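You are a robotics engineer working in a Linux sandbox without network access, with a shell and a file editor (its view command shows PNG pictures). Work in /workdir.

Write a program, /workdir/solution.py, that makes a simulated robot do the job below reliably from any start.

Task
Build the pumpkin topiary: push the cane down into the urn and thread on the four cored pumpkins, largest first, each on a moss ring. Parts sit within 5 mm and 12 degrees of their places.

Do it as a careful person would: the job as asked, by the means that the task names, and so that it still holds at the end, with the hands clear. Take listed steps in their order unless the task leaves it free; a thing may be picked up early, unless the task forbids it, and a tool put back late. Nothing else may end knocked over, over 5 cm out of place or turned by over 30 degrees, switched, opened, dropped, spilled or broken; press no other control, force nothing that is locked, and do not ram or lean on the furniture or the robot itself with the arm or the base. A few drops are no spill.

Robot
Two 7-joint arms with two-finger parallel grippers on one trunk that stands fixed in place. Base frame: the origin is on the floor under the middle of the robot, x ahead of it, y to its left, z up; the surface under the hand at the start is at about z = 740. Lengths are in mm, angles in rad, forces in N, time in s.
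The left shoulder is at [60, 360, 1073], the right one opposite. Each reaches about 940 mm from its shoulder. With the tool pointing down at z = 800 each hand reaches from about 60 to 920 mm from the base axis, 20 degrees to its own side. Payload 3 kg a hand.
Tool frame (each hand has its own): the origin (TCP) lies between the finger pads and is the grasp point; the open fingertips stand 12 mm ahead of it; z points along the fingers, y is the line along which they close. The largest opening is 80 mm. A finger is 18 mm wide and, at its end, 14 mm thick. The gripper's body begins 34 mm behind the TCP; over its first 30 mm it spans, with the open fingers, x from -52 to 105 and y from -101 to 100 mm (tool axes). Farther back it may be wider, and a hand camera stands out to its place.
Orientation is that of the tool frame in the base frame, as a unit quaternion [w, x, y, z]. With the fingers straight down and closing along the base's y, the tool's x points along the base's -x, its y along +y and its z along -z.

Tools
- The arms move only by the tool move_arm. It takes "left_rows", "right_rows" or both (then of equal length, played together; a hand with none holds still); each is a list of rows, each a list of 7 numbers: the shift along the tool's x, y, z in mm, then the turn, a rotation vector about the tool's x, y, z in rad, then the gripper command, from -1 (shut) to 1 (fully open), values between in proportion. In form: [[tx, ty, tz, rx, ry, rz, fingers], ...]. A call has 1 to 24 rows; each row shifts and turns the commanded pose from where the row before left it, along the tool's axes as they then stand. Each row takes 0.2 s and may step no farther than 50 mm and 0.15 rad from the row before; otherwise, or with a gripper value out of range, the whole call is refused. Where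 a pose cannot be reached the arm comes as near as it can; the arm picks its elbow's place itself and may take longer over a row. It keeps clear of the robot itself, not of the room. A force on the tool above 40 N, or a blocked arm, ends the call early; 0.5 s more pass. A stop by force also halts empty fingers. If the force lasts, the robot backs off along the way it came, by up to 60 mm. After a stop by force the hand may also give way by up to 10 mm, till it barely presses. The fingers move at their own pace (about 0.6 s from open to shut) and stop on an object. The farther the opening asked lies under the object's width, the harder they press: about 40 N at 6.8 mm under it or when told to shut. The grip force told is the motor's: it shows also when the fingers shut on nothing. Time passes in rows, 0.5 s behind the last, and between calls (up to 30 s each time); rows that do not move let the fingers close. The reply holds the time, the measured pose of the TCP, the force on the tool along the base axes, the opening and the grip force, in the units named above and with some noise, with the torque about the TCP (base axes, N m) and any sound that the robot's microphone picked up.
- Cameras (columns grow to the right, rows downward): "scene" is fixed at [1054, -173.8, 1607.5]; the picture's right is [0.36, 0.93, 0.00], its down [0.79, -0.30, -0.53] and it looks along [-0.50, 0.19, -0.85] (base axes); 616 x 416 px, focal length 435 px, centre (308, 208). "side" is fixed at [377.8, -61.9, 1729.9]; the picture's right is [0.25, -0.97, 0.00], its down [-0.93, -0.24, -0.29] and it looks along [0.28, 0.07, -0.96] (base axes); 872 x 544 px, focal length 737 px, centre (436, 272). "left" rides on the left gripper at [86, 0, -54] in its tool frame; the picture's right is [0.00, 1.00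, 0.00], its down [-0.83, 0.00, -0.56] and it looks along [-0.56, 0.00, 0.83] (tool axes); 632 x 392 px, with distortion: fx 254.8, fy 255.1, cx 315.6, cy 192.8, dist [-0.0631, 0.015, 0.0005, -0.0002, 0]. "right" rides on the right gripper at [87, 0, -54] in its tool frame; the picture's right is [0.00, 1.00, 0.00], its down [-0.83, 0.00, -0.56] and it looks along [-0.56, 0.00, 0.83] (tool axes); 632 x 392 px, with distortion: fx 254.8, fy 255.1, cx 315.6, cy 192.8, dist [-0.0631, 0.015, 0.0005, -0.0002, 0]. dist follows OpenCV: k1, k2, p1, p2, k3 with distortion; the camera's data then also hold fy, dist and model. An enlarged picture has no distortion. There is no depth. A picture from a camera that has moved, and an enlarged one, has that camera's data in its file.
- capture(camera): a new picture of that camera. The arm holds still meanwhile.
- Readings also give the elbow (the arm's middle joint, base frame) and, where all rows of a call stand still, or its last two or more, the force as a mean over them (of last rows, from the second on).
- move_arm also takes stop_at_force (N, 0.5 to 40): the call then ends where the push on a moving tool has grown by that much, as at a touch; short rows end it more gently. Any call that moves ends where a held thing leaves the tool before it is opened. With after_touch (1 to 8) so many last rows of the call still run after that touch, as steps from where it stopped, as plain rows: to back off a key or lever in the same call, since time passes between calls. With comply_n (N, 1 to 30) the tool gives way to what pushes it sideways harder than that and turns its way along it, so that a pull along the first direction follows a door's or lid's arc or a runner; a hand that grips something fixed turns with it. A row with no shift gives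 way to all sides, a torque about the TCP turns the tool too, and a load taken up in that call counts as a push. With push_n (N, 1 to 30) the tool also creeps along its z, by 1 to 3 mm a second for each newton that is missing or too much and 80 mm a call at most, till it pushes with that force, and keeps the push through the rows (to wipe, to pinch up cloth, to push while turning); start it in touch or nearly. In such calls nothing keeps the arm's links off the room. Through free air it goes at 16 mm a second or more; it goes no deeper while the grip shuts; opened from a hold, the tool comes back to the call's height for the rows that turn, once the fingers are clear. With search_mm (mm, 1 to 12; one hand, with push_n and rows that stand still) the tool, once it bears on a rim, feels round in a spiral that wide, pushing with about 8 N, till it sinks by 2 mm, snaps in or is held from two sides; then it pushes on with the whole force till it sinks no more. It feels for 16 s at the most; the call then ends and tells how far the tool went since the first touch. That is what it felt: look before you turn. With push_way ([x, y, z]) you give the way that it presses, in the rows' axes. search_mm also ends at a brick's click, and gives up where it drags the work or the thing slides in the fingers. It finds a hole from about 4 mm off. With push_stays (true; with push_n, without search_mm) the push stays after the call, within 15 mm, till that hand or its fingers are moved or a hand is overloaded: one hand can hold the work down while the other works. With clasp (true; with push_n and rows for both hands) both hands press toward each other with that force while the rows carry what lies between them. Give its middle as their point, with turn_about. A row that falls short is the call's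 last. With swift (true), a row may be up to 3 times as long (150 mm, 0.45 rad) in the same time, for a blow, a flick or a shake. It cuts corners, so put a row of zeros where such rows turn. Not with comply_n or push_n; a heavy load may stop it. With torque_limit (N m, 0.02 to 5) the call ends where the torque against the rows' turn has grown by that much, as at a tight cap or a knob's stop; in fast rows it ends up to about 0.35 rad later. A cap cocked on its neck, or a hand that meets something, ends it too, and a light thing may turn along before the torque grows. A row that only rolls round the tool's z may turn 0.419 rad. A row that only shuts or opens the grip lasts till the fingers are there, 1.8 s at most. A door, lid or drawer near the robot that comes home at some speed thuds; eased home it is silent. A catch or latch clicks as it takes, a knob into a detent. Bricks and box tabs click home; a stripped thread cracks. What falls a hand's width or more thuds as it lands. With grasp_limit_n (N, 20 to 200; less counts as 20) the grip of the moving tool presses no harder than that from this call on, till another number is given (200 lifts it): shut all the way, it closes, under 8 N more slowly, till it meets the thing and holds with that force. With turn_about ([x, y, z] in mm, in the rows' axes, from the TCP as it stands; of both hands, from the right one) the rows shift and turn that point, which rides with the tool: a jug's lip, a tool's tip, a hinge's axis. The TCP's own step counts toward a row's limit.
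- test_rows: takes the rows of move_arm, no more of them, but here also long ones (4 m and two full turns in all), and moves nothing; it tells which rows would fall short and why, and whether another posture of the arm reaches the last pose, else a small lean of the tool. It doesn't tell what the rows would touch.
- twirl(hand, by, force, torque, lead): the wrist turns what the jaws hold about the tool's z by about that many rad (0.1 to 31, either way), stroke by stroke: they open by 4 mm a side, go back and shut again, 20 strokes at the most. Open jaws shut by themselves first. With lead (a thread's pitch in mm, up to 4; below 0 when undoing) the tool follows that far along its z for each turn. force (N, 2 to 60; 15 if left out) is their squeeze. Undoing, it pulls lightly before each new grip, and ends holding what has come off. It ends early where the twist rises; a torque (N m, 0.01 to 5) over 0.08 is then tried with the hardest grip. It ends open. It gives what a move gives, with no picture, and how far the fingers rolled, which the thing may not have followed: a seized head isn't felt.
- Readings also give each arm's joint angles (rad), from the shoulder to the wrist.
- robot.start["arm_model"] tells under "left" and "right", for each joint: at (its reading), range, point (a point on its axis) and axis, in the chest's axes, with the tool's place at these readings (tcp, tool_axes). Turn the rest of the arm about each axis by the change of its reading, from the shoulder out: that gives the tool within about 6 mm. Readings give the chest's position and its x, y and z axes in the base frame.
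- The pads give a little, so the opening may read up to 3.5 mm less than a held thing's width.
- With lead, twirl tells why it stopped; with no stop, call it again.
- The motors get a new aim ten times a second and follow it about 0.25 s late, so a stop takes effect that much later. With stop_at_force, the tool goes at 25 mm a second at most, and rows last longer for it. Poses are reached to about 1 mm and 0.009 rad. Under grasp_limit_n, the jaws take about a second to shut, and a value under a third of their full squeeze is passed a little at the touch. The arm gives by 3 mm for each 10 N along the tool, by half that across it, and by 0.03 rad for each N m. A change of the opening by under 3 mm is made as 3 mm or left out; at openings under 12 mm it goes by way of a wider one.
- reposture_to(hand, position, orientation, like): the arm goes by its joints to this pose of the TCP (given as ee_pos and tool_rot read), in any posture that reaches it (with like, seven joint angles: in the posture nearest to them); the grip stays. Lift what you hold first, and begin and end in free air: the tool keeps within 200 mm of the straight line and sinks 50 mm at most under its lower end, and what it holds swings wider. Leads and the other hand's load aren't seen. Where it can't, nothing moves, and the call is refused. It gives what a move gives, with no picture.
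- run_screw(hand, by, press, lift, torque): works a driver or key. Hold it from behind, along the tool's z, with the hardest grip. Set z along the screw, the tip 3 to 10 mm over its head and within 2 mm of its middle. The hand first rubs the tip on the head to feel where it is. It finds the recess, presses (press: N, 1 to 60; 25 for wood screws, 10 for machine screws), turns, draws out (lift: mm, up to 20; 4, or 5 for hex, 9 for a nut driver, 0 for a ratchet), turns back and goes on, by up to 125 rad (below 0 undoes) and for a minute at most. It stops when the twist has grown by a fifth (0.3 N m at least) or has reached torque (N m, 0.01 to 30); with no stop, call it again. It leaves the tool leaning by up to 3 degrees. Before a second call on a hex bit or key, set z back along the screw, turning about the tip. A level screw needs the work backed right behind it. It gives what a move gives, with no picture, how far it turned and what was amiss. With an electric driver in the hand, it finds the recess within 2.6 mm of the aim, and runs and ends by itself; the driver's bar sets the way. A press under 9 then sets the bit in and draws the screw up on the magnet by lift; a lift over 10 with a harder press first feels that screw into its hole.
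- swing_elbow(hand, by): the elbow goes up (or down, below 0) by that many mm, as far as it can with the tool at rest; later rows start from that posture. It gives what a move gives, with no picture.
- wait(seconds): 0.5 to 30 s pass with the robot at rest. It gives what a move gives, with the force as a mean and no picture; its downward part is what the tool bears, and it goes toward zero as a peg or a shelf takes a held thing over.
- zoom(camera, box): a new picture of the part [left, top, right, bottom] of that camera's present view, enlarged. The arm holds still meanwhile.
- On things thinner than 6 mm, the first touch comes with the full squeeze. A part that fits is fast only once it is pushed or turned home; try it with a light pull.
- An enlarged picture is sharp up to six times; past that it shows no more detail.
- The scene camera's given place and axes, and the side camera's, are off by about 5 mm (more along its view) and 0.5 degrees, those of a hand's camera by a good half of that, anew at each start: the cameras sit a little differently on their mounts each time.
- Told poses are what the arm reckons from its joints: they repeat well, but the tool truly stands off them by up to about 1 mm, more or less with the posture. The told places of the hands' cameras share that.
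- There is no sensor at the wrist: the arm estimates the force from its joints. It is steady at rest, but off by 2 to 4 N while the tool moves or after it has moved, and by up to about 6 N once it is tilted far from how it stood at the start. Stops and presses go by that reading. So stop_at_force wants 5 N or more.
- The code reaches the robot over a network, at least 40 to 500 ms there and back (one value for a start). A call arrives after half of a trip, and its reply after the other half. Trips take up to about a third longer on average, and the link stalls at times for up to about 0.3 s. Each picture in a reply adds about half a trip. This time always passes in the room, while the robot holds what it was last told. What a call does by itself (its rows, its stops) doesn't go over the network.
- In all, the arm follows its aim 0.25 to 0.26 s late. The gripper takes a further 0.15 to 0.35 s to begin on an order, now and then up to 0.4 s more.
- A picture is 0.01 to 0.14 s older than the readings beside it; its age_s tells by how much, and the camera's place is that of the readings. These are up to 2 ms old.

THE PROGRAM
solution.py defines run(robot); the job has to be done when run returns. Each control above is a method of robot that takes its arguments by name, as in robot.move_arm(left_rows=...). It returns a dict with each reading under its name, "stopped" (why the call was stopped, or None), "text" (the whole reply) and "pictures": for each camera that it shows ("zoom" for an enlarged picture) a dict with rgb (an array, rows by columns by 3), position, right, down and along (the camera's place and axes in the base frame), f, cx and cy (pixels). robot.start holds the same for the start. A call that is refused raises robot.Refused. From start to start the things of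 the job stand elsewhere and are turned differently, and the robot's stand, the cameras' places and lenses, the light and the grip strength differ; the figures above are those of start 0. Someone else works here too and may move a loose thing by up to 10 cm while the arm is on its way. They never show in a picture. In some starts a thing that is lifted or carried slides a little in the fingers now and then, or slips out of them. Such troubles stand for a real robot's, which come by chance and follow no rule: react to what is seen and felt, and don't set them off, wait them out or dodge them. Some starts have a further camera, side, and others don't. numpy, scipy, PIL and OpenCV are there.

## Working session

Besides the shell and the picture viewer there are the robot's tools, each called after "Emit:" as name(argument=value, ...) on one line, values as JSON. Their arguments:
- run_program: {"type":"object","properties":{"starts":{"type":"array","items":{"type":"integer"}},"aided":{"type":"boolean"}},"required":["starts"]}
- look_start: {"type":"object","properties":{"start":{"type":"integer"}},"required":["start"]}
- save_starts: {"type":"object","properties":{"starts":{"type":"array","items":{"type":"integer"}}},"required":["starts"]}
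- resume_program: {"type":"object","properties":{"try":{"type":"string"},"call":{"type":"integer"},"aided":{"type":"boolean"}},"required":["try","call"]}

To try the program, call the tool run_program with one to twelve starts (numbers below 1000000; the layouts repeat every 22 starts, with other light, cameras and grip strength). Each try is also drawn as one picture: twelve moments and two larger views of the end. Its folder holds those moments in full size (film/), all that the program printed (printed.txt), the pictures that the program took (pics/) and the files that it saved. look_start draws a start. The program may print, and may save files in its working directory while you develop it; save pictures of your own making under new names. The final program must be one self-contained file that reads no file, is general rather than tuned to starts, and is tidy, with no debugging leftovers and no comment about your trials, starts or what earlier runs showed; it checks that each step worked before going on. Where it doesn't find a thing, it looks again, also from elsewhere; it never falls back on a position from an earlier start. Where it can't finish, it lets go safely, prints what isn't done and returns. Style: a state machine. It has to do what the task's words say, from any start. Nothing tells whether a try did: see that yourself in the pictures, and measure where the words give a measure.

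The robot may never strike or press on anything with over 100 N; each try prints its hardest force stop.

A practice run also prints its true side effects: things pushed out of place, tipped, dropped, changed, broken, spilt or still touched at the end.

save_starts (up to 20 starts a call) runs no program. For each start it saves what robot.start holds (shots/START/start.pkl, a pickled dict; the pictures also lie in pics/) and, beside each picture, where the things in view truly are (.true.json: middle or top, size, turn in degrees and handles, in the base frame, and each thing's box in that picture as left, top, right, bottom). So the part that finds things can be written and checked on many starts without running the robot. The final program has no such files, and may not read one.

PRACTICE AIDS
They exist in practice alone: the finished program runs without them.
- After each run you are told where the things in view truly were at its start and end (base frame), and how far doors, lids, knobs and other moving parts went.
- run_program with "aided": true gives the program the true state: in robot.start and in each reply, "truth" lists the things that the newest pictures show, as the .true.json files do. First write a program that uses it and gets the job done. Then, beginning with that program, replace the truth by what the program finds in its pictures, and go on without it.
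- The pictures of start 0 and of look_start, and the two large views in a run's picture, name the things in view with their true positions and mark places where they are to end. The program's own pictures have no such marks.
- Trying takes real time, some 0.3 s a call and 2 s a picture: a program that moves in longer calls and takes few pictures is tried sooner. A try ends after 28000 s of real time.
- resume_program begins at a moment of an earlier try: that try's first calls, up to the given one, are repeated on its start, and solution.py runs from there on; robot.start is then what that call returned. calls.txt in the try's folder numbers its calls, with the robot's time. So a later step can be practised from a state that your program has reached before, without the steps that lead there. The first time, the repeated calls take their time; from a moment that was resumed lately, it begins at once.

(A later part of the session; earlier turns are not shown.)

```bash
cd /workdir && wc -l src/*.py tools/*.py && cat src/i_job.py
```

```text
   156 src/a_geom.py
    77 src/b_vision.py
   220 src/c_parts.py
   141 src/d_survey.py
    99 src/e_cane.py
   286 src/f_arm.py
   301 src/g_plan.py
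    87 src/h_look.py
   404 src/i_job.py
     6 tools/aid.py
    50 tools/base.py
     4 tools/build.py
   129 tools/collect.py
    12 tools/data.py
    58 tools/devhook.py
    17 tools/exp_hand.py
    25 tools/kin.py
    14 tools/lay.py
    20 tools/lib.py
    13 tools/mont.py
    54 tools/plantest.py
    10 tools/tile.py
    15 tools/truth.py
  2198 total
# ---------------------------------------------------------------------------------------------
# The job
# ---------------------------------------------------------------------------------------------

class Job:
    """The state machine. Each state is a method that does one step, checks it and returns the next state."""

    MOST_TROUBLES = 8  # in a row, with nothing added to the topiary in between
    OVERLOOKS = ((590, 140, 1080, 0), (660, 30, 1100, -25), (600, 290, 1060, 20), (700, 200, 1120, -60))

    def __init__(self, robot):
        readings = dict(robot.start)
        self.robot = robot
        self.arms = [Arm(robot, side, readings) for side in ('left', 'right')]
        self.scene = Scene()
        self.planner = Planner(self.scene, self.arms)
        self.crew = Crew(self.planner)
        self.calibrated = False
        self.troubles = 0
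        self.searches = 0
        self.part = None      # the part at hand; None for the cane
        self.grasp = None     # how it is taken
        self.purpose = None   # the state that follows once it is lifted

    def run(self):
        state = self.survey
        while state is not None:
            try:
                state = state()
            except (Trouble, self.robot.Refused) as trouble:
                self.troubles += 1
                print(f'{state.__name__}: {trouble}')
                state = self.recover if self.troubles <= self.MOST_TROUBLES else self.give_up

    # Finding things

    def overlook(self, arm):
        """Takes the arm above its half of the board, to another place at each search."""
        x, aside, z, turn = self.OVERLOOKS[self.searches % len(self.OVERLOOKS)]
        middle = 50.0 if self.scene.board is None else self.scene.board.centre[1]
        self.crew.make_way(arm)
        for y in np.linspace(middle + aside * arm.outward, 300 * arm.outward, 5):
            path = self.planner.route(arm, Pose(np.array([x, y, z], float), pointing(turn * arm.outward)))
            if path:
                return self.crew.travel(arm, path)
        raise Trouble(f'the {arm.side} arm cannot get above the board')

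    def survey(self):
        """Finds the board and the urn, and calibrates both hand cameras on the urn's hole."""
        views, holes = [], []
        for arm in self.arms:
            self.overlook(arm)
            views.append(arm.picture())
        self.searches += 1
        board = find_board(views)
        if board is None:
            raise Trouble('the board is not in sight')
        self.scene.board = board
        guesses = find_urns(views, board)[:3]
        for arm in reversed(self.arms):
            hole = next((h for h in (self.calibrate(arm, guess) for guess in holes or guesses) if h is not None), None)
            if hole is None:
                raise Trouble("the urn's hole is not in sight")
            holes.append(hole)
        self.scene.hole = at_height(np.mean(holes, axis=0), HOLE_Z)
        self.calibrated, self.searches = True, 0
        return self.take_stock

    def calibrate(self, arm, guess):
        arm.mount, sightings = np.zeros(6), []
        for count, view in enumerate(self.crew.close_ups(arm, at_height(guess, URN_RIM_Z + 25), 60, MOUNT_VIEWS, apart=0)):
            seen = find_hole(view, guess)
            if seen is not None:
                sightings.append((view, seen))
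            elif count and not sightings:
                break
        if len(sightings) < 5:
            return None
        mount, hole, worst = fit_mount(sightings)
        if worst > 1.5:
            return None
        arm.mount = mount
        return hole

    def take_stock(self):
        """Looks over the table for the parts, the cane and what else stands about."""
        scene, wide, near = self.scene, [], []
        for arm in self.arms:
            self.overlook(arm)
            wide.append(arm.picture())
            corners = np.array([[0.05, 0.0], [0.45, 0.0], [0.05, 0.3], [0.45, 0.3]])
            near += [arm.zoom(corner * wide[-1].size, (corner + 0.5) * wide[-1].size) for corner in corners]
        self.searches += 1
        if scene.stacked == 0 and self.searches == 1:
            scene.board = find_board(wide) or scene.board
        sighted = find_parts(near, scene.board)
        for part in scene.parts:
            again = [new for new in sighted if new.kind.colour == part.kind.colour and norm(new.centre - part.centre) < 14]
            part.measured &= bool(again)
            sighted = [new for new in sighted if new not in again]
        scene.parts += sighted
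        if self.searches == 1:
            scene.set_ground(cloth_heights(wide, scene.board, scene.parts, scene.grid))
        if not scene.standing:
            scene.lying = find_lying_cane(wide, scene.board)
        return self.choose

    def choose(self):
        """Decides what comes next."""
        scene, planner = self.scene, self.planner
        if scene.stacked == len(STACK):
            return self.inspect
        self.part = next((part for part in scene.parts if not part.measured), None)
        if self.part:
            return self.examine
        kinds = [part.kind for part in scene.parts]
        missing = [kind for kind in STACK[scene.stacked:] if kinds.count(kind) < STACK[scene.stacked:].count(kind)]
        if missing and self.searches < len(self.OVERLOOKS):
            return self.take_stock
        if not scene.standing:
            self.part = planner.in_the_way()
            return self.plan_move if self.part else self.plan_cane
        candidates = [part for part in scene.parts if part.kind is STACK[scene.stacked]]
        if not candidates:
            raise Trouble(f'the {STACK[scene.stacked].name} is not in sight')
        for self.part in sorted(candidates, key=lambda part: norm(part.centre - scene.hole)):
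            self.grasp = planner.threading_grasp(self.part) if self.part.ready else None
            if self.grasp:
                self.purpose = self.aim_part
                return self.approach_part
        self.part = next((part for part in candidates if planner.moving_grasp(part)), candidates[0])
        return self.plan_move

    def examine(self):
        """Measures a sighted part from near by, or strikes it from the list."""
        scene, found = self.scene, self.crew.measure_part(self.part)
        scene.parts.remove(self.part)
        if found and not (scene.standing and norm((found.centre - scene.hole)[:2]) < 15):
            scene.parts = [part for part in scene.parts if norm(part.centre - found.centre) > 22] + [found]
        return self.choose

    # Picking up and putting down

    def plan_move(self):
        """Plans to lay the part, or else a neighbour that hems it in, level at a free spot."""
        for self.part in sorted(self.scene.parts, key=lambda part: norm(part.centre - self.part.centre))[:3]:
            self.grasp = self.planner.moving_grasp(self.part)
            if self.grasp:
                self.purpose = self.turn_over if self.grasp.load.inverted else self.set_down
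                return self.approach_part
        raise Trouble('there is no room to grasp the next part')

    def approach(self):
        arm = self.grasp.arm
        self.crew.make_way(arm)
        arm.fingers(self.grasp.opening)
        self.crew.go(arm, self.grasp.approach)

    def approach_part(self):
        """Brings the open hand before the part and checks that the part is still there."""
        part, grasp = self.part, self.grasp
        self.approach()
        outline = trace_outline(grasp.arm.close_up(part.centre, 50), part.centre, part.kind.colour, least=0.6)
        shift = None if outline is None else shift_of(part, outline)
        if shift is None or norm(shift) > 4:
            part.measured = False
            raise Trouble(f'the {part.kind.name} is no longer where it was')
        part.centre, grasp.pose = part.centre + shift, grasp.pose.moved(shift)
        return self.pick

    def grip(self):
        """Moves in from the approach and shuts the fingers; returns the load."""
        grasp, arm = self.grasp, self.grasp.arm
        arm.settle(grasp.pose.back(36))
        touched = arm.feel(grasp.pose)
        if not touched:
            arm.settle(grasp.pose)
            arm.fingers(0)
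        if touched or not -4.5 < arm.width - grasp.width < 3.5:
            arm.fingers(grasp.opening)
            arm.glide([grasp.approach])
            raise Trouble('the hand met something on its way in' if touched else 'the fingers did not get a proper hold')
        centre = arm.pose.local(grasp.pose.at(grasp.load.centre))
        return Load(grasp.load.kind, centre * [1, 0, 1], grasp.load.axis @ grasp.pose.R.T @ arm.pose.R)

    def pick(self):
        arm = self.grasp.arm
        if self.part:
            self.part.measured = False
        arm.load = self.grip()
        if self.part:
            self.scene.parts.remove(self.part)
        else:
            self.scene.lying = None
        arm.glide([arm.pose.moved(10 * UP), arm.pose.moved(20 * UP), self.grasp.approach.moved(10 * UP)])
        return self.purpose

    def release(self, arm):
        """Opens the fingers just enough and returns the load's middle."""
        centre, arm.load = arm.pose.at(arm.load.centre), None
        arm.fingers(arm.width + 15)
        return centre

    def set_down(self):
        arm = self.grasp.arm
        kind, near = arm.load.kind, arm.pose.p
        goal = self.planner.setting_down(arm, arm.load, near)
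        if goal is None:
            raise Trouble(f'there is no free spot for the {kind.name}')
        self.crew.make_way(arm)
        self.crew.go(arm, goal.moved(60 * UP))
        arm.settle(goal.moved(18 * UP))
        arm.feel(goal, step=3.0)
        self.scene.parts.append(Part(kind, at_height(self.release(arm), BOARD_Z + kind.half), UP, measured=False))
        arm.glide([goal.moved(30 * UP), goal.moved(70 * UP)])
        return self.choose

    def turn_over(self):
        """Hands an upside-down pumpkin to the other hand, which takes it from its top."""
        giver = self.grasp.arm
        plan = self.planner.handing_over(giver)
        if plan is None:
            raise Trouble('there is no room to hand the pumpkin over')
        offer, taking = plan
        self.crew.go(giver, offer)
        giver.settle(offer)
        taking.arm.fingers(taking.opening)
        self.crew.go(taking.arm, taking.approach)
        part = Part(giver.load.kind, giver.pose.at(giver.load.centre), giver.pose.R @ giver.load.axis)
        outline = trace_outline(taking.arm.close_up(part.centre, 50), part.centre, part.kind.colour, least=0.6)
        if outline is None:
            raise Trouble('the offered pumpkin is not in sight')
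        taking.pose = taking.pose.moved(shift_of(part, outline))
        self.grasp = taking
        taking.arm.load = self.grip()
        self.release(giver)
        giver.glide([giver.pose.back(35), giver.pose.back(70)])
        self.crew.park(giver)
        return self.set_down

    # The cane

    def plan_cane(self):
        scene = self.scene
        if scene.lying is None:
            raise Trouble('the cane is not in sight')
        arm = self.planner.nearest_first(scene.lying.mean(0))[0]
        across = (heading(scene.lying[1] - scene.lying[0]) - arm.bearing(scene.lying.mean(0))) % 180 - 90
        places = [(across, *place[1:]) for place in CANE_VIEWS]
        ends, _ = self.crew.measure_cane(arm, scene.lying, places, 12, ['cane'])
        if ends is None or abs(norm(ends[1] - ends[0]) - CANE_LENGTH) > 12:
            raise Trouble('the cane is no longer where it was')
        if np.abs(ends[:, 2] - REST_Z).max() < 3:
            ends[:, 2] = REST_Z
        scene.lying, self.part = ends, None
        self.grasp, self.purpose = self.planner.cane_grasp(ends), self.aim_cane
        if self.grasp is None:
            self.part = min(scene.parts, key=lambda part: norm(part.centre - ends.mean(0)))
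            return self.plan_move
        return self.approach_cane

    def approach_cane(self):
        """Brings the open hand above the cane and checks that the cane is still there."""
        ends = self.scene.lying
        self.approach()
        view = self.grasp.arm.picture()
        traced = trace_cane(view, *ends, slack=8)
        if traced is None:
            raise Trouble('the cane is no longer where it was')
        sight = unit(np.cross(*(traced - view.position)))
        if np.abs((ends - view.position) @ sight).max() > 4:
            raise Trouble('the cane is no longer where it was')
        return self.pick

    def aim_cane(self):
        """Holds the cane over the hole and lines it up by the other hand's camera."""
        scene, arm = self.scene, self.grasp.arm
        yaw = self.planner.inserting(arm, arm.load)
        if yaw is None:
            raise Trouble('the cane cannot be held over the urn')
        self.crew.go(arm, Pose.bringing(arm.load.foot, at_height(scene.hole, URN_RIM_Z + 22), arm.load.upright(yaw)))
        foot = arm.pose.at(arm.load.foot)
        ends, views = self.crew.measure_cane(self.planner.other(arm), np.array([foot, foot + 75 * UP]), SIDE_VIEWS, 14)
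        holes = [find_hole(view, scene.hole) for view in views]
        if ends is None or any(hole is None for hole in holes):
            raise Trouble("the cane's foot and the urn's hole are not both in sight")
        foot, grip = arm.pose.local(ends[0]), np.zeros(3)
        axis = unit(arm.pose.local(ends[1]) - foot)
        arm.load = Load(None, foot + axis * CANE_LENGTH / 2, axis)
        self.hole = np.mean(holes, axis=0)
        self.crew.make_way(arm)
        arm.settle(Pose.bringing(foot, at_height(self.hole, FOAM_Z + 6), arm.load.upright(yaw)))
        return self.insert_cane

    def insert_cane(self):
        scene, arm = self.scene, self.grasp.arm
        above = arm.pose
        if arm.feel(above.moved(-20 * UP), step=2.5):
            arm.glide([above.moved(15 * UP)])
            print('insert_cane: the cane missed the hole')
            self.troubles += 1
            return self.aim_cane if self.troubles <= self.MOST_TROUBLES else self.recover
        arm.feel(above.moved((CANE_TOP_Z - CANE_LENGTH - 4 - FOAM_Z - 6) * UP), force=14.0, step=3.0)
        self.release(arm)
        arm.glide([arm.pose.back(30), arm.pose.back(65)])
        scene.standing = True
        return self.check_cane

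    def check_cane(self):
        scene, arm = self.scene, self.grasp.arm
        ends, _ = self.crew.measure_cane(arm, np.array([scene.hole, at_height(scene.hole, CANE_TOP_Z)]), SIDE_VIEWS, 14, ['stack'])
        if ends is None:
            scene.standing = False
            raise Trouble('the cane does not stand in the urn')
        self.troubles = 0
        return self.choose

    # Threading

    def aim_part(self):
        """Finds the cane's tip and holds the part just above it."""
        scene, arm = self.scene, self.grasp.arm
        top, yaw = at_height(scene.hole, CANE_TOP_Z), self.planner.threading(arm, arm.load)
        if yaw is None:
            raise Trouble('the part cannot be held over the cane')
        self.crew.go(arm, Pose.bringing(TIP_VIEW, top, arm.load.upright(yaw)))
        tip = self.see_tip(arm)
        if tip is None:
            raise Trouble("the cane's tip is not in sight")
        arm.glide([Pose.bringing(arm.load.foot, tip + 22 * UP, arm.load.upright(yaw))])
        arm.load = self.see_load(arm)
        arm.settle(Pose.bringing(arm.load.foot, tip + 7 * UP, arm.load.upright(yaw)))
        return self.thread

    def see_tip(self, arm):
        scene = self.scene
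        return find_tip(arm.close_up(at_height(scene.hole, CANE_TOP_Z), 40), scene.hole, scene.stacked)

    def see_load(self, arm):
        arm.close_up(arm.pose.at(arm.load.centre), 40)
        return arm.load

    def thread(self):
        """Threads the part, guides it down as far as the hand can follow, and lets go."""
        scene, arm = self.scene, self.grasp.arm
        load, above = arm.load, arm.pose
        if arm.feel(above.moved(-22 * UP), step=2.5):
            arm.glide([above.moved(20 * UP)])
            raise Trouble(f'the {load.kind.name} missed the cane')
        lowest = max(SEAT_Z[scene.stacked] - 1, CANE_TOP_Z - load.headroom())
        on_axis = Pose.bringing(load.centre, at_height(scene.hole, lowest), above.R)
        arm.feel(on_axis)
        self.release(arm)
        clear = arm.pose.moved((CANE_TOP_Z + 60 - arm.pose.p[2]) * UP)
        arm.glide(arm.pose.towards(clear, 20.0))
        scene.stacked += 1
        return self.check_stack

    def check_stack(self):
        scene, arm = self.scene, self.grasp.arm
        seat = scene.seat(scene.stacked - 1)
        for view in itertools.islice(self.crew.close_ups(arm, seat, 55, SIDE_VIEWS, ['stack']), 1):
            self.see_seated(view)
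        self.troubles = 0
        return self.choose

    def see_seated(self, view):
        pass

    def inspect(self):
        return self.finish

    # Ending

    def recover(self):
        """Puts down what is held, and looks over the table again."""
        for arm in self.arms:
            if arm.load is not None:
                self.grasp.arm = arm
                return self.set_down if arm.load.kind else self.put_cane_back
        return self.take_stock if self.calibrated else self.survey

    def put_cane_back(self):
        arm, grasp = self.grasp.arm, self.grasp
        self.crew.make_way(arm)
        self.crew.go(arm, grasp.approach)
        arm.feel(grasp.pose, step=3.0)
        self.release(arm)
        arm.glide([grasp.approach])
        return self.take_stock

    def give_up(self):
        print('Not done')
        return None

    def finish(self):
        for arm in self.arms:
            self.crew.park(arm)
        print('The topiary is built.')
        return None


def run(robot):
    Job(robot).run()
```

```bash
cd /workdir && cat src/a_geom.py src/b_vision.py src/c_parts.py
```

```text
"""Builds the pumpkin topiary: cane into the urn, then four pumpkins, each on a moss ring.

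Lengths are in mm and in the base frame. The program is a state machine (class Job) on top of
three layers: finding things in pictures, planning collision-free grasps, and moving the arms.
"""
import copy
import functools
import itertools
from dataclasses import dataclass

import cv2
import numpy as np
from scipy import ndimage, optimize, signal, spatial
from scipy.spatial.transform import Rotation

# ---------------------------------------------------------------------------------------------
# Sizes of the things
# ---------------------------------------------------------------------------------------------

TABLE_Z = 740.0
BOARD_Z = 752.0
BOARD_HALF = np.array([135.0, 260.0])
URN_RADIUS = 48.0
URN_RIM_Z = 812.0
FOAM_Z = 808.0
HOLE_Z = 806.5
CANE_LENGTH = 223.0
CANE_RADIUS = 4.0
CANE_TOP_Z = 990.5
SEAT_Z = (815.0, 842.0, 869.0, 894.0, 919.0, 942.0, 965.0, 986.0)

# From the board's middle: the cane's rests, the wall on the right and the bench on the left.
REST_AHEAD, REST_LEFT, REST_Z = -100.0, 62.0, 768.0
WALL_LEFT = -605.0
BENCH_LEFT = 520.0

# ---------------------------------------------------------------------------------------------
# Geometry and cameras
# ---------------------------------------------------------------------------------------------

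UP = np.array([0.0, 0.0, 1.0])


def unit(v):
    v = np.asarray(v, float)
    return v / np.maximum(np.linalg.norm(v, axis=-1, keepdims=True), 1e-12)


def norm(v):
    return float(np.linalg.norm(v))


def rotation(vector):
    return cv2.Rodrigues(np.asarray(vector, float))[0]


def rotation_vector(matrix):
    return Rotation.from_matrix(matrix).as_rotvec()


def about(axis, degrees):
    return rotation(np.eye(3)[axis] * np.radians(degrees))


def heading(v):
    return float(np.degrees(np.arctan2(v[1], v[0])))


def level(degrees):
    """The horizontal unit vector with this heading."""
    return about(2, degrees)[:, 0]


def angle_between(a, b):
    return float(np.degrees(np.arccos(np.clip(unit(a) @ unit(b), -1, 1))))


def tilting(axis):
    """The shortest turn that takes the vertical to this axis."""
    return rotation(unit(np.cross(UP, axis)) * np.radians(angle_between(UP, axis)))


def at_height(p, z):
    return np.array([p[0], p[1], z], float)


def crossing(origins, directions):
    """The point nearest to all these lines."""
    across = [np.eye(3) - np.outer(d, d) for d in unit(directions)]
    return np.linalg.lstsq(sum(across), sum(a @ o for a, o in zip(across, origins)), rcond=None)[0]


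class View:
    """A picture with its camera. mount corrects the camera's told place (shift, then turn)."""

    def __init__(self, picture, mount=np.zeros(6)):
        told = np.array([picture['right'], picture['down'], picture['along']], float).T
        told = Rotation.from_matrix(told).as_matrix()
        self.picture = picture
        self.position = np.array(picture['position'], float) + told @ mount[:3]
        self.axes = told @ rotation(mount[3:])
        self.focal = np.array([picture['f'], picture.get('fy', picture['f'])], float)
        self.centre = np.array([picture['cx'], picture['cy']], float)
        self.dist = np.array(picture.get('dist', np.zeros(5)), float)
        self.size = np.array(picture['rgb'].shape[1::-1])

    def pixels(self, points):
        local = (np.asarray(points, float) - self.position) @ self.axes
        flat = local[..., :2] / np.maximum(local[..., 2:], 1e-3)
        r2 = np.minimum((flat ** 2).sum(-1, keepdims=True), 4.0)
        return flat * (1 + r2 * (self.dist[0] + r2 * self.dist[1])) * self.focal + self.centre

    def sees(self, points, margin=0):
        uv = self.pixels(points)
        return ((uv >= margin) & (uv <= self.size - 1 - margin)).all(-1)

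    def sample(self, points):
        """The colours seen at a two-dimensional array of points."""
        uv = np.clip(self.pixels(points), -10, self.size + 10).astype(np.float32)
        return cv2.remap(self.picture['rgb'].astype(np.float32), uv[..., 0], uv[..., 1],
                         cv2.INTER_LINEAR, borderMode=cv2.BORDER_REPLICATE)

    def onto(self, points, origin, normal=UP):
        """Where the lines of sight through these points meet the plane through origin."""
        ways = points - self.position
        return self.position + ways * ((origin - self.position) @ normal / (ways @ normal))[..., None]


class Grid:
    """A rectangle of evenly spaced points in space, on which pictures are resampled."""

    def __init__(self, centre, half, step, axes=np.eye(3)[:2]):
        self.centre, self.step, self.axes = np.array(centre, float), step, np.array(axes, float)
        self.middle = np.round(np.broadcast_to(half, 2) / step).astype(int)
        self.shape = tuple(2 * self.middle + 1)
        self.points = self.point(np.moveaxis(np.indices(self.shape), 0, -1))

    @classmethod
    def facing(cls, view, centre, half, step):
        """A grid square to the line of sight, so that balls look round on it."""
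        sight = unit(centre - view.position)
        right = unit(np.cross(view.axes[:, 1], sight))
        return cls(centre, half, step, [np.cross(sight, right), right])

    def point(self, index):
        return self.centre + ((np.asarray(index) - self.middle) * self.step) @ self.axes

    def index(self, points):
        return (np.asarray(points) - self.centre) @ self.axes.T / self.step + self.middle

    def read(self, image, points, order=1):
        index = np.moveaxis(self.index(points), -1, 0)
        return ndimage.map_coordinates(image, index.reshape(2, -1), order=order,
                                       mode='nearest').reshape(index.shape[1:])


# ---------------------------------------------------------------------------------------------
# Colours and edges; the urn's hole, and the hand cameras' mounts from it
# ---------------------------------------------------------------------------------------------

def blur(image, sigma):
    return cv2.GaussianBlur(image.astype(np.float32), (0, 0), sigma)


def log_colours(rgb, sigma):
    """Brightness, redness (red over green) and yellowness (green over blue), as logarithms."""
    red, green, blue = np.moveaxis(np.log(blur(rgb, sigma) + 4.0), -1, 0)
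    return (red + green + blue) / 3, red - green, green - blue


def circle(centre, radius, axis=UP, angles=np.linspace(0, 360, 73)):
    return centre + radius * np.array([level(angle) for angle in angles]) @ tilting(axis).T


def match_edges(view, centre, lines, reach, softness, weak):
    """Slides these lines across the picture, by up to reach, until they lie along its edges.

    Returns a point on the line of sight to where centre is then, and how well they fit (up to 1).
    Edges are blurred by softness, and count half where the colours change by weak in a millimetre.
    """
    size = max(np.linalg.norm(line - centre, axis=1).max() for line in lines)
    grid = Grid.facing(view, centre, size + reach + 3 * softness, softness / 2)
    seen = cv2.erode(view.sees(grid.points).astype(np.uint8), np.ones((9, 9)))
    slopes = [np.gradient(image, grid.step) for image in log_colours(view.sample(grid.points), 2.0)]
    field = sum((down + 1j * across) ** 2 for down, across in slopes)
    field *= seen / (np.abs(field) + weak ** 2)
    template, length = np.zeros(grid.shape, complex), 0.0
    for line in lines:
        index = grid.index(view.onto(line, centre, np.cross(*grid.axes)))
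        steps = np.diff(index, axis=0) @ [1, 1j]
        np.add.at(template, tuple(np.round((index[1:] + index[:-1]) / 2).astype(int).T), -steps ** 2 / np.abs(steps))
        length += np.abs(steps).sum()
    fit = blur(signal.correlate(field, template / length, 'same', 'fft').real, 1.0)
    fit[np.linalg.norm(grid.points - centre, axis=-1) > reach] = 0
    return grid.point(np.unravel_index(fit.argmax(), grid.shape)), fit.max()


def find_hole(view, guess):
    """The middle of the dark hole in the foam near guess, or None."""
    grid = Grid(at_height(guess, HOLE_Z), 26, 0.25)
    green = blur(view.sample(grid.points)[..., 1], 1.0)
    foam = np.median(green)
    labels, count = ndimage.label(green < 0.5 * (foam + green.min()))
    for label in np.argsort(-np.bincount(labels.ravel())[1:])[:3] + 1:
        inside = np.argwhere(labels == label)
        spread = np.sqrt(np.linalg.eigvalsh(np.cov(inside.T))) * 4 * grid.step if len(inside) > 9 else [0]
        centre = grid.point(inside.mean(0))
        if 7 < min(spread) and max(spread) < 11.5 and green.min() < 0.6 * foam and view.sees(centre, 8):
            return centre
    return None


def fit_mount(sightings):
    """The mount correction and the hole's place from (uncorrected view, hole seen) pairs.

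    Also returns the largest miss of a line of sight, in mm.
    """
    def misses(x):
        out = []
        for view, seen in sightings:
            moved = View(view.picture, x[:6])
            ray = unit(moved.axes @ view.axes.T @ (seen - view.position))
            out.append(np.cross(x[6:] - moved.position, ray))
        return np.array(out)

    def residuals(x):
        return np.r_[misses(x).ravel() / 0.3, x[:3] / [2, 2, 4], x[3:6] / 0.0035, (x[8] - HOLE_Z) / 0.7]

    first = np.r_[np.zeros(6), np.median([seen for _, seen in sightings], axis=0)]
    x = optimize.least_squares(residuals, first, x_scale=[1] * 3 + [0.003] * 3 + [1] * 3).x
    return x[:6], x[6:], np.linalg.norm(misses(x), axis=1).max()


# ---------------------------------------------------------------------------------------------
# Rings and pumpkins in close-up pictures
# ---------------------------------------------------------------------------------------------

@dataclass(frozen=True)
class Kind:
    name: str
    colour: str
    radius: float
    half: float              # half the body's height
    top: float = 0.0         # from the middle up to the bore's mouth, or to the stem
    bottom: float = 0.0      # from the middle down to the bore's mouth

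    def extent(self, along):
        """How far the body reaches from its middle in a direction with this cosine to its axis."""
        along = np.minimum(np.abs(along), 1.0)
        return ((self.radius * np.sqrt(1 - along ** 2)) ** 1.55 + (self.half * along) ** 1.55) ** (1 / 1.55)


RING = Kind('moss ring', 'green', 23.0, 7.5)
LARGE = Kind('large pumpkin', 'orange', 29.0, 19.5, 12.6, 18.0)
MEDIUM = Kind('medium pumpkin', 'white', 26.0, 17.5, 11.0, 16.2)
SMALL = Kind('small pumpkin', 'orange', 22.5, 15.5, 9.2, 14.2)
STEMMED = Kind('stemmed pumpkin', 'white', 19.6, 14.0, 12.5, 13.0)
STACK = (RING, LARGE, RING, MEDIUM, RING, SMALL, RING, STEMMED)


def ramp(x, low, high):
    return np.clip((x - low) / (high - low), 0, 1)


def disc(radius):
    return cv2.getStructuringElement(cv2.MORPH_ELLIPSE, (2 * round(radius) + 1,) * 2)


def colour_share(colour, redness, yellowness):
    """How surely each pixel has the colour of the moss or of the orange pumpkins."""
    if colour == 'green':
        return ramp(yellowness, 0.52, 0.82) * ramp(redness, 0.25, 0.1)
    return ramp(yellowness, 0.5, 0.85) * ramp(redness, 0.22, 0.4)


def groove_share(grid, bright, redness, yellowness):
    """Thin dark lines on a pale ground: what tells a white pumpkin from the board."""
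    vivid = colour_share('green', redness, yellowness) + colour_share('orange', redness, yellowness) > 0.5
    vivid = cv2.morphologyEx(vivid.astype(np.uint8), cv2.MORPH_OPEN, disc(2 / grid.step))
    lines = cv2.morphologyEx(bright, cv2.MORPH_BLACKHAT, disc(2 / grid.step))
    pale = (cv2.dilate(vivid, disc(3 / grid.step)) == 0) & (bright + lines > np.median(bright) - 0.5)
    return ramp(lines, 0.06, 0.16) * pale


def closed_path(gain):
    """The smooth closed path with the most gain through a table of angles by radii."""
    count, radii = gain.shape
    jumps = np.arange(-3, 4)
    reach = np.clip(np.arange(radii)[:, None] + jumps, 0, radii - 1)
    total, came = np.zeros(radii), []
    for i in range(2 * count):
        options = total[reach] - 0.035 * jumps ** 2
        came.append(reach[np.arange(radii), options.argmax(1)])
        total = options.max(1) + gain[i % count]
    path = [total.argmax()]
    for step in came[:0:-1]:
        path.append(step[path[-1]])
    return np.roll(path[::-1][count // 2:count // 2 + count], count // 2)


def biggest_spot(mask, opening):
    """The pixels of the largest blob that a disc of this radius fits into."""
    labels, count = ndimage.label(cv2.morphologyEx(mask.astype(np.uint8), cv2.MORPH_OPEN, disc(opening)))
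    return np.argwhere(labels == np.bincount(labels.ravel())[1:].argmax() + 1) if count else np.zeros((0, 2))


@dataclass
class Outline:
    """A part as one picture shows it."""
    view: View
    middle: np.ndarray       # a point on the line of sight through the outline's middle
    normals: np.ndarray      # of planes through the camera that touch the outline
    hole: np.ndarray = None  # a point on the line of sight to the bore's mouth
    stem: np.ndarray = None  # the same for the stem


def trace_outline(view, guess, colour, least=0.8):
    """The outline of the part of this colour nearest to guess, if at least this share of it shows."""
    grid = Grid.facing(view, guess, 56, 0.4)
    bright, redness, yellowness = log_colours(view.sample(grid.points), 1.0)
    white = colour == 'white'
    body = groove_share(grid, bright, redness, yellowness) if white else colour_share(colour, redness, yellowness)
    shade = (bright - blur(bright, 5)) / 0.2 if white else body
    off = np.linalg.norm(grid.points - guess, axis=-1)
    weight = blur(body * view.sees(grid.points, 1), 13 / grid.step) * np.exp(-(off / 60) ** 2)
    middle = np.array(np.unravel_index(weight.argmax(), grid.shape), float)

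    slope = np.gradient(blur(shade, 0.7))
    angles = np.linspace(0, 2 * np.pi, 96, endpoint=False)
    ways = np.stack([np.cos(angles), np.sin(angles)], -1)
    radii = np.arange(12 if white else 6, 37, grid.step)
    for _ in range(3):
        index = middle + ways[:, None] * radii[:, None] / grid.step
        outward = sum(ndimage.map_coordinates(s, np.moveaxis(index, -1, 0), order=1) * w[:, None]
                      for s, w in zip(slope, ways.T))
        edge = np.tanh((np.abs(outward) if white else -outward) / 0.15)
        path = np.arange(len(ways)), closed_path(edge * np.sqrt(radii / 20))
        line = index[path]
        middle = (line.max(0) + line.min(0)) / 2
    inside = cv2.fillPoly(np.zeros(grid.shape, np.uint8), [line[:, ::-1].round().astype(np.int32)], 1)
    inside = cv2.erode(inside, disc(1.5 / grid.step)) > 0
    seen = view.sees(grid.point(line), 3)
    if ((edge[path] > 0.3) & seen).mean() < least or body[inside].mean() < (0.04 if white else 0.6):
        return None

    farthest = (line @ ways[::3].T).argmax(0)
    ways, touching = ways[::3][seen[farthest]], grid.point(line[farthest[seen[farthest]]])
    normals = unit(np.cross(ways[:, ::-1] * [-1, 1] @ grid.axes, touching - view.position))
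    normals *= np.sign((normals * (ways @ grid.axes)).sum(1))[:, None]
    outline = Outline(view, grid.point(middle), normals)
    outline.line = grid.point(line)
    outline.q = (round(float((edge[path] > 0.3).mean()), 2), round(float(body[inside].mean()), 2))
    if colour != 'green':
        red = bright + (2 * redness + yellowness) / 3
        dark = np.median(red[inside]) - red
        spot = biggest_spot(inside & (dark > 0.65), 2 / grid.step)
        if 35 < len(spot) * grid.step ** 2 < 130 and dark[tuple(spot.T)].mean() > 0.95:
            outline.hole = grid.point(spot.mean(0))
        outline.dbg = (round(len(spot) * grid.step ** 2), round(float(dark[tuple(spot.T)].mean()), 2) if len(spot) else 0)
    if white and outline.hole is None:
        spot = biggest_spot(inside & (yellowness > np.median(yellowness[inside]) + 0.17), 1.6 / grid.step)
        outline.dbg += (round(len(spot) * grid.step ** 2),)
        if 45 < len(spot) * grid.step ** 2 < 300:
            outline.stem = grid.point(spot.mean(0))
    return outline


@dataclass(eq=False)
class Part:
    kind: Kind
    centre: np.ndarray
    axis: np.ndarray         # from its bottom to its top
    flat: bool = False       # it lies level on the board or on the table
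    measured: bool = True    # its pose comes from close-ups, not only from a wide picture

    @property
    def ready(self):
        return self.flat and self.axis[2] > 0

    @property
    def top(self):
        return self.centre[2] + self.kind.extent(self.axis[2]) + (10 if self.kind is STEMMED else 2)


def shape_misses(outlines, kind, centre, axis):
    """By how much a part in this pose misses what the pictures show, in units of their noise."""
    misses = []
    for outline in outlines:
        eye = outline.view.position
        misses.append((outline.normals @ (eye - centre) - kind.extent(outline.normals @ axis)) / 1.5)
        shows_top = axis @ (eye - centre) > 0
        if outline.hole is not None:
            mouth = centre + axis * (kind.top if shows_top and kind is not STEMMED else -kind.bottom)
            misses.append(np.cross(mouth - eye, unit(outline.hole - eye)) / 0.6)
        if outline.stem is not None:
            misses.append(np.cross(centre + axis * kind.top - eye, unit(outline.stem - eye)) / 1.2)
    return np.concatenate(misses)


def solve(misses, first):
    """The parameters with the least robust sum of squared misses, and that sum."""
    fit = optimize.least_squares(misses, first, loss='soft_l1', max_nfev=25, xtol=1e-4, ftol=1e-4)
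    return fit.x, 2 * fit.cost


def fit_part(outlines, colour, board):
    """The part that these outlines from different places show, or None."""
    middle = crossing([o.view.position for o in outlines], [o.middle - o.view.position for o in outlines])
    leans = [UP] + [unit(UP + level(way)) for way in range(0, 360, 90)]
    fits = []
    for kind in dict.fromkeys(k for k in STACK if k.colour == colour):
        for side in (1,) if kind is RING else (1, -1):
            doubt = 0.0 if side > 0 else 3.0
            for lean in leans:
                def pose(x):
                    return x[:3], side * unit(np.r_[x[3:] / 20, 1.0])
                x, cost = solve(lambda x: shape_misses(outlines, kind, *pose(x)), np.r_[middle, 20 * lean[:2] / lean[2]])
                fits.append((cost + doubt + 8.0, Part(kind, *pose(x))))
            inset = board.inset(middle)
            if inset > 2 or inset < -0.7 * kind.radius:
                z = (BOARD_Z if inset > 0 else TABLE_Z) + kind.half
                x, cost = solve(lambda x: np.r_[shape_misses(outlines, kind, x, side * UP), (x[2] - z) / 0.6], middle)
                fits.append((cost + doubt, Part(kind, at_height(x, z), side * UP, True)))
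    cost, part = min(fits, key=lambda fit: fit[0])
    part.dbg = sorted((round(c, 1), p.kind.name[:2], p.flat, round(float(p.axis[2]), 2)) for c, p in fits)
    return part if cost < 22 * len(outlines) and TABLE_Z < part.centre[2] < CANE_TOP_Z else None


def silhouette(view, part):
    """The line round the part as this camera sees it."""
    angles = np.linspace(0, 2 * np.pi, 181)
    axes = Grid.facing(view, part.centre, 1, 1).axes
    out, round_ = (np.c_[np.cos(a), np.sin(a)] @ axes for a in (angles, angles + np.pi / 2))
    reach = ndimage.gaussian_filter1d(part.kind.extent(out @ part.axis), 3, mode='wrap')
    reach /= np.sqrt(1 - (reach / norm(part.centre - view.position)) ** 2)
    return part.centre + reach[:, None] * out + np.gradient(reach, angles)[:, None] * round_


def has_colour(view, points, colour):
    """Whether most of these points have the colour in the picture."""
    _, redness, yellowness = log_colours(view.sample(points[None]), 0.1)
    if colour == 'white':
        return ((np.abs(redness - 0.1) < 0.2) & (yellowness < 0.42)).mean() > 0.6
    return colour_share(colour, redness, yellowness).mean() > 0.6


def spot_part(view, part, reach):
    """A point on the line of sight to the middle of this part, if it is within reach of its place."""
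    line = silhouette(view, part)
    middle, fit = match_edges(view, part.centre, [line], reach, 1.0, 0.04)
    spot_part.fit = fit
    inside = np.vstack([middle + share * (line - part.centre) for share in (0.55, 0.8)])
    return middle if fit > 0.2 and has_colour(view, inside[view.sees(inside)], part.kind.colour) else None
```

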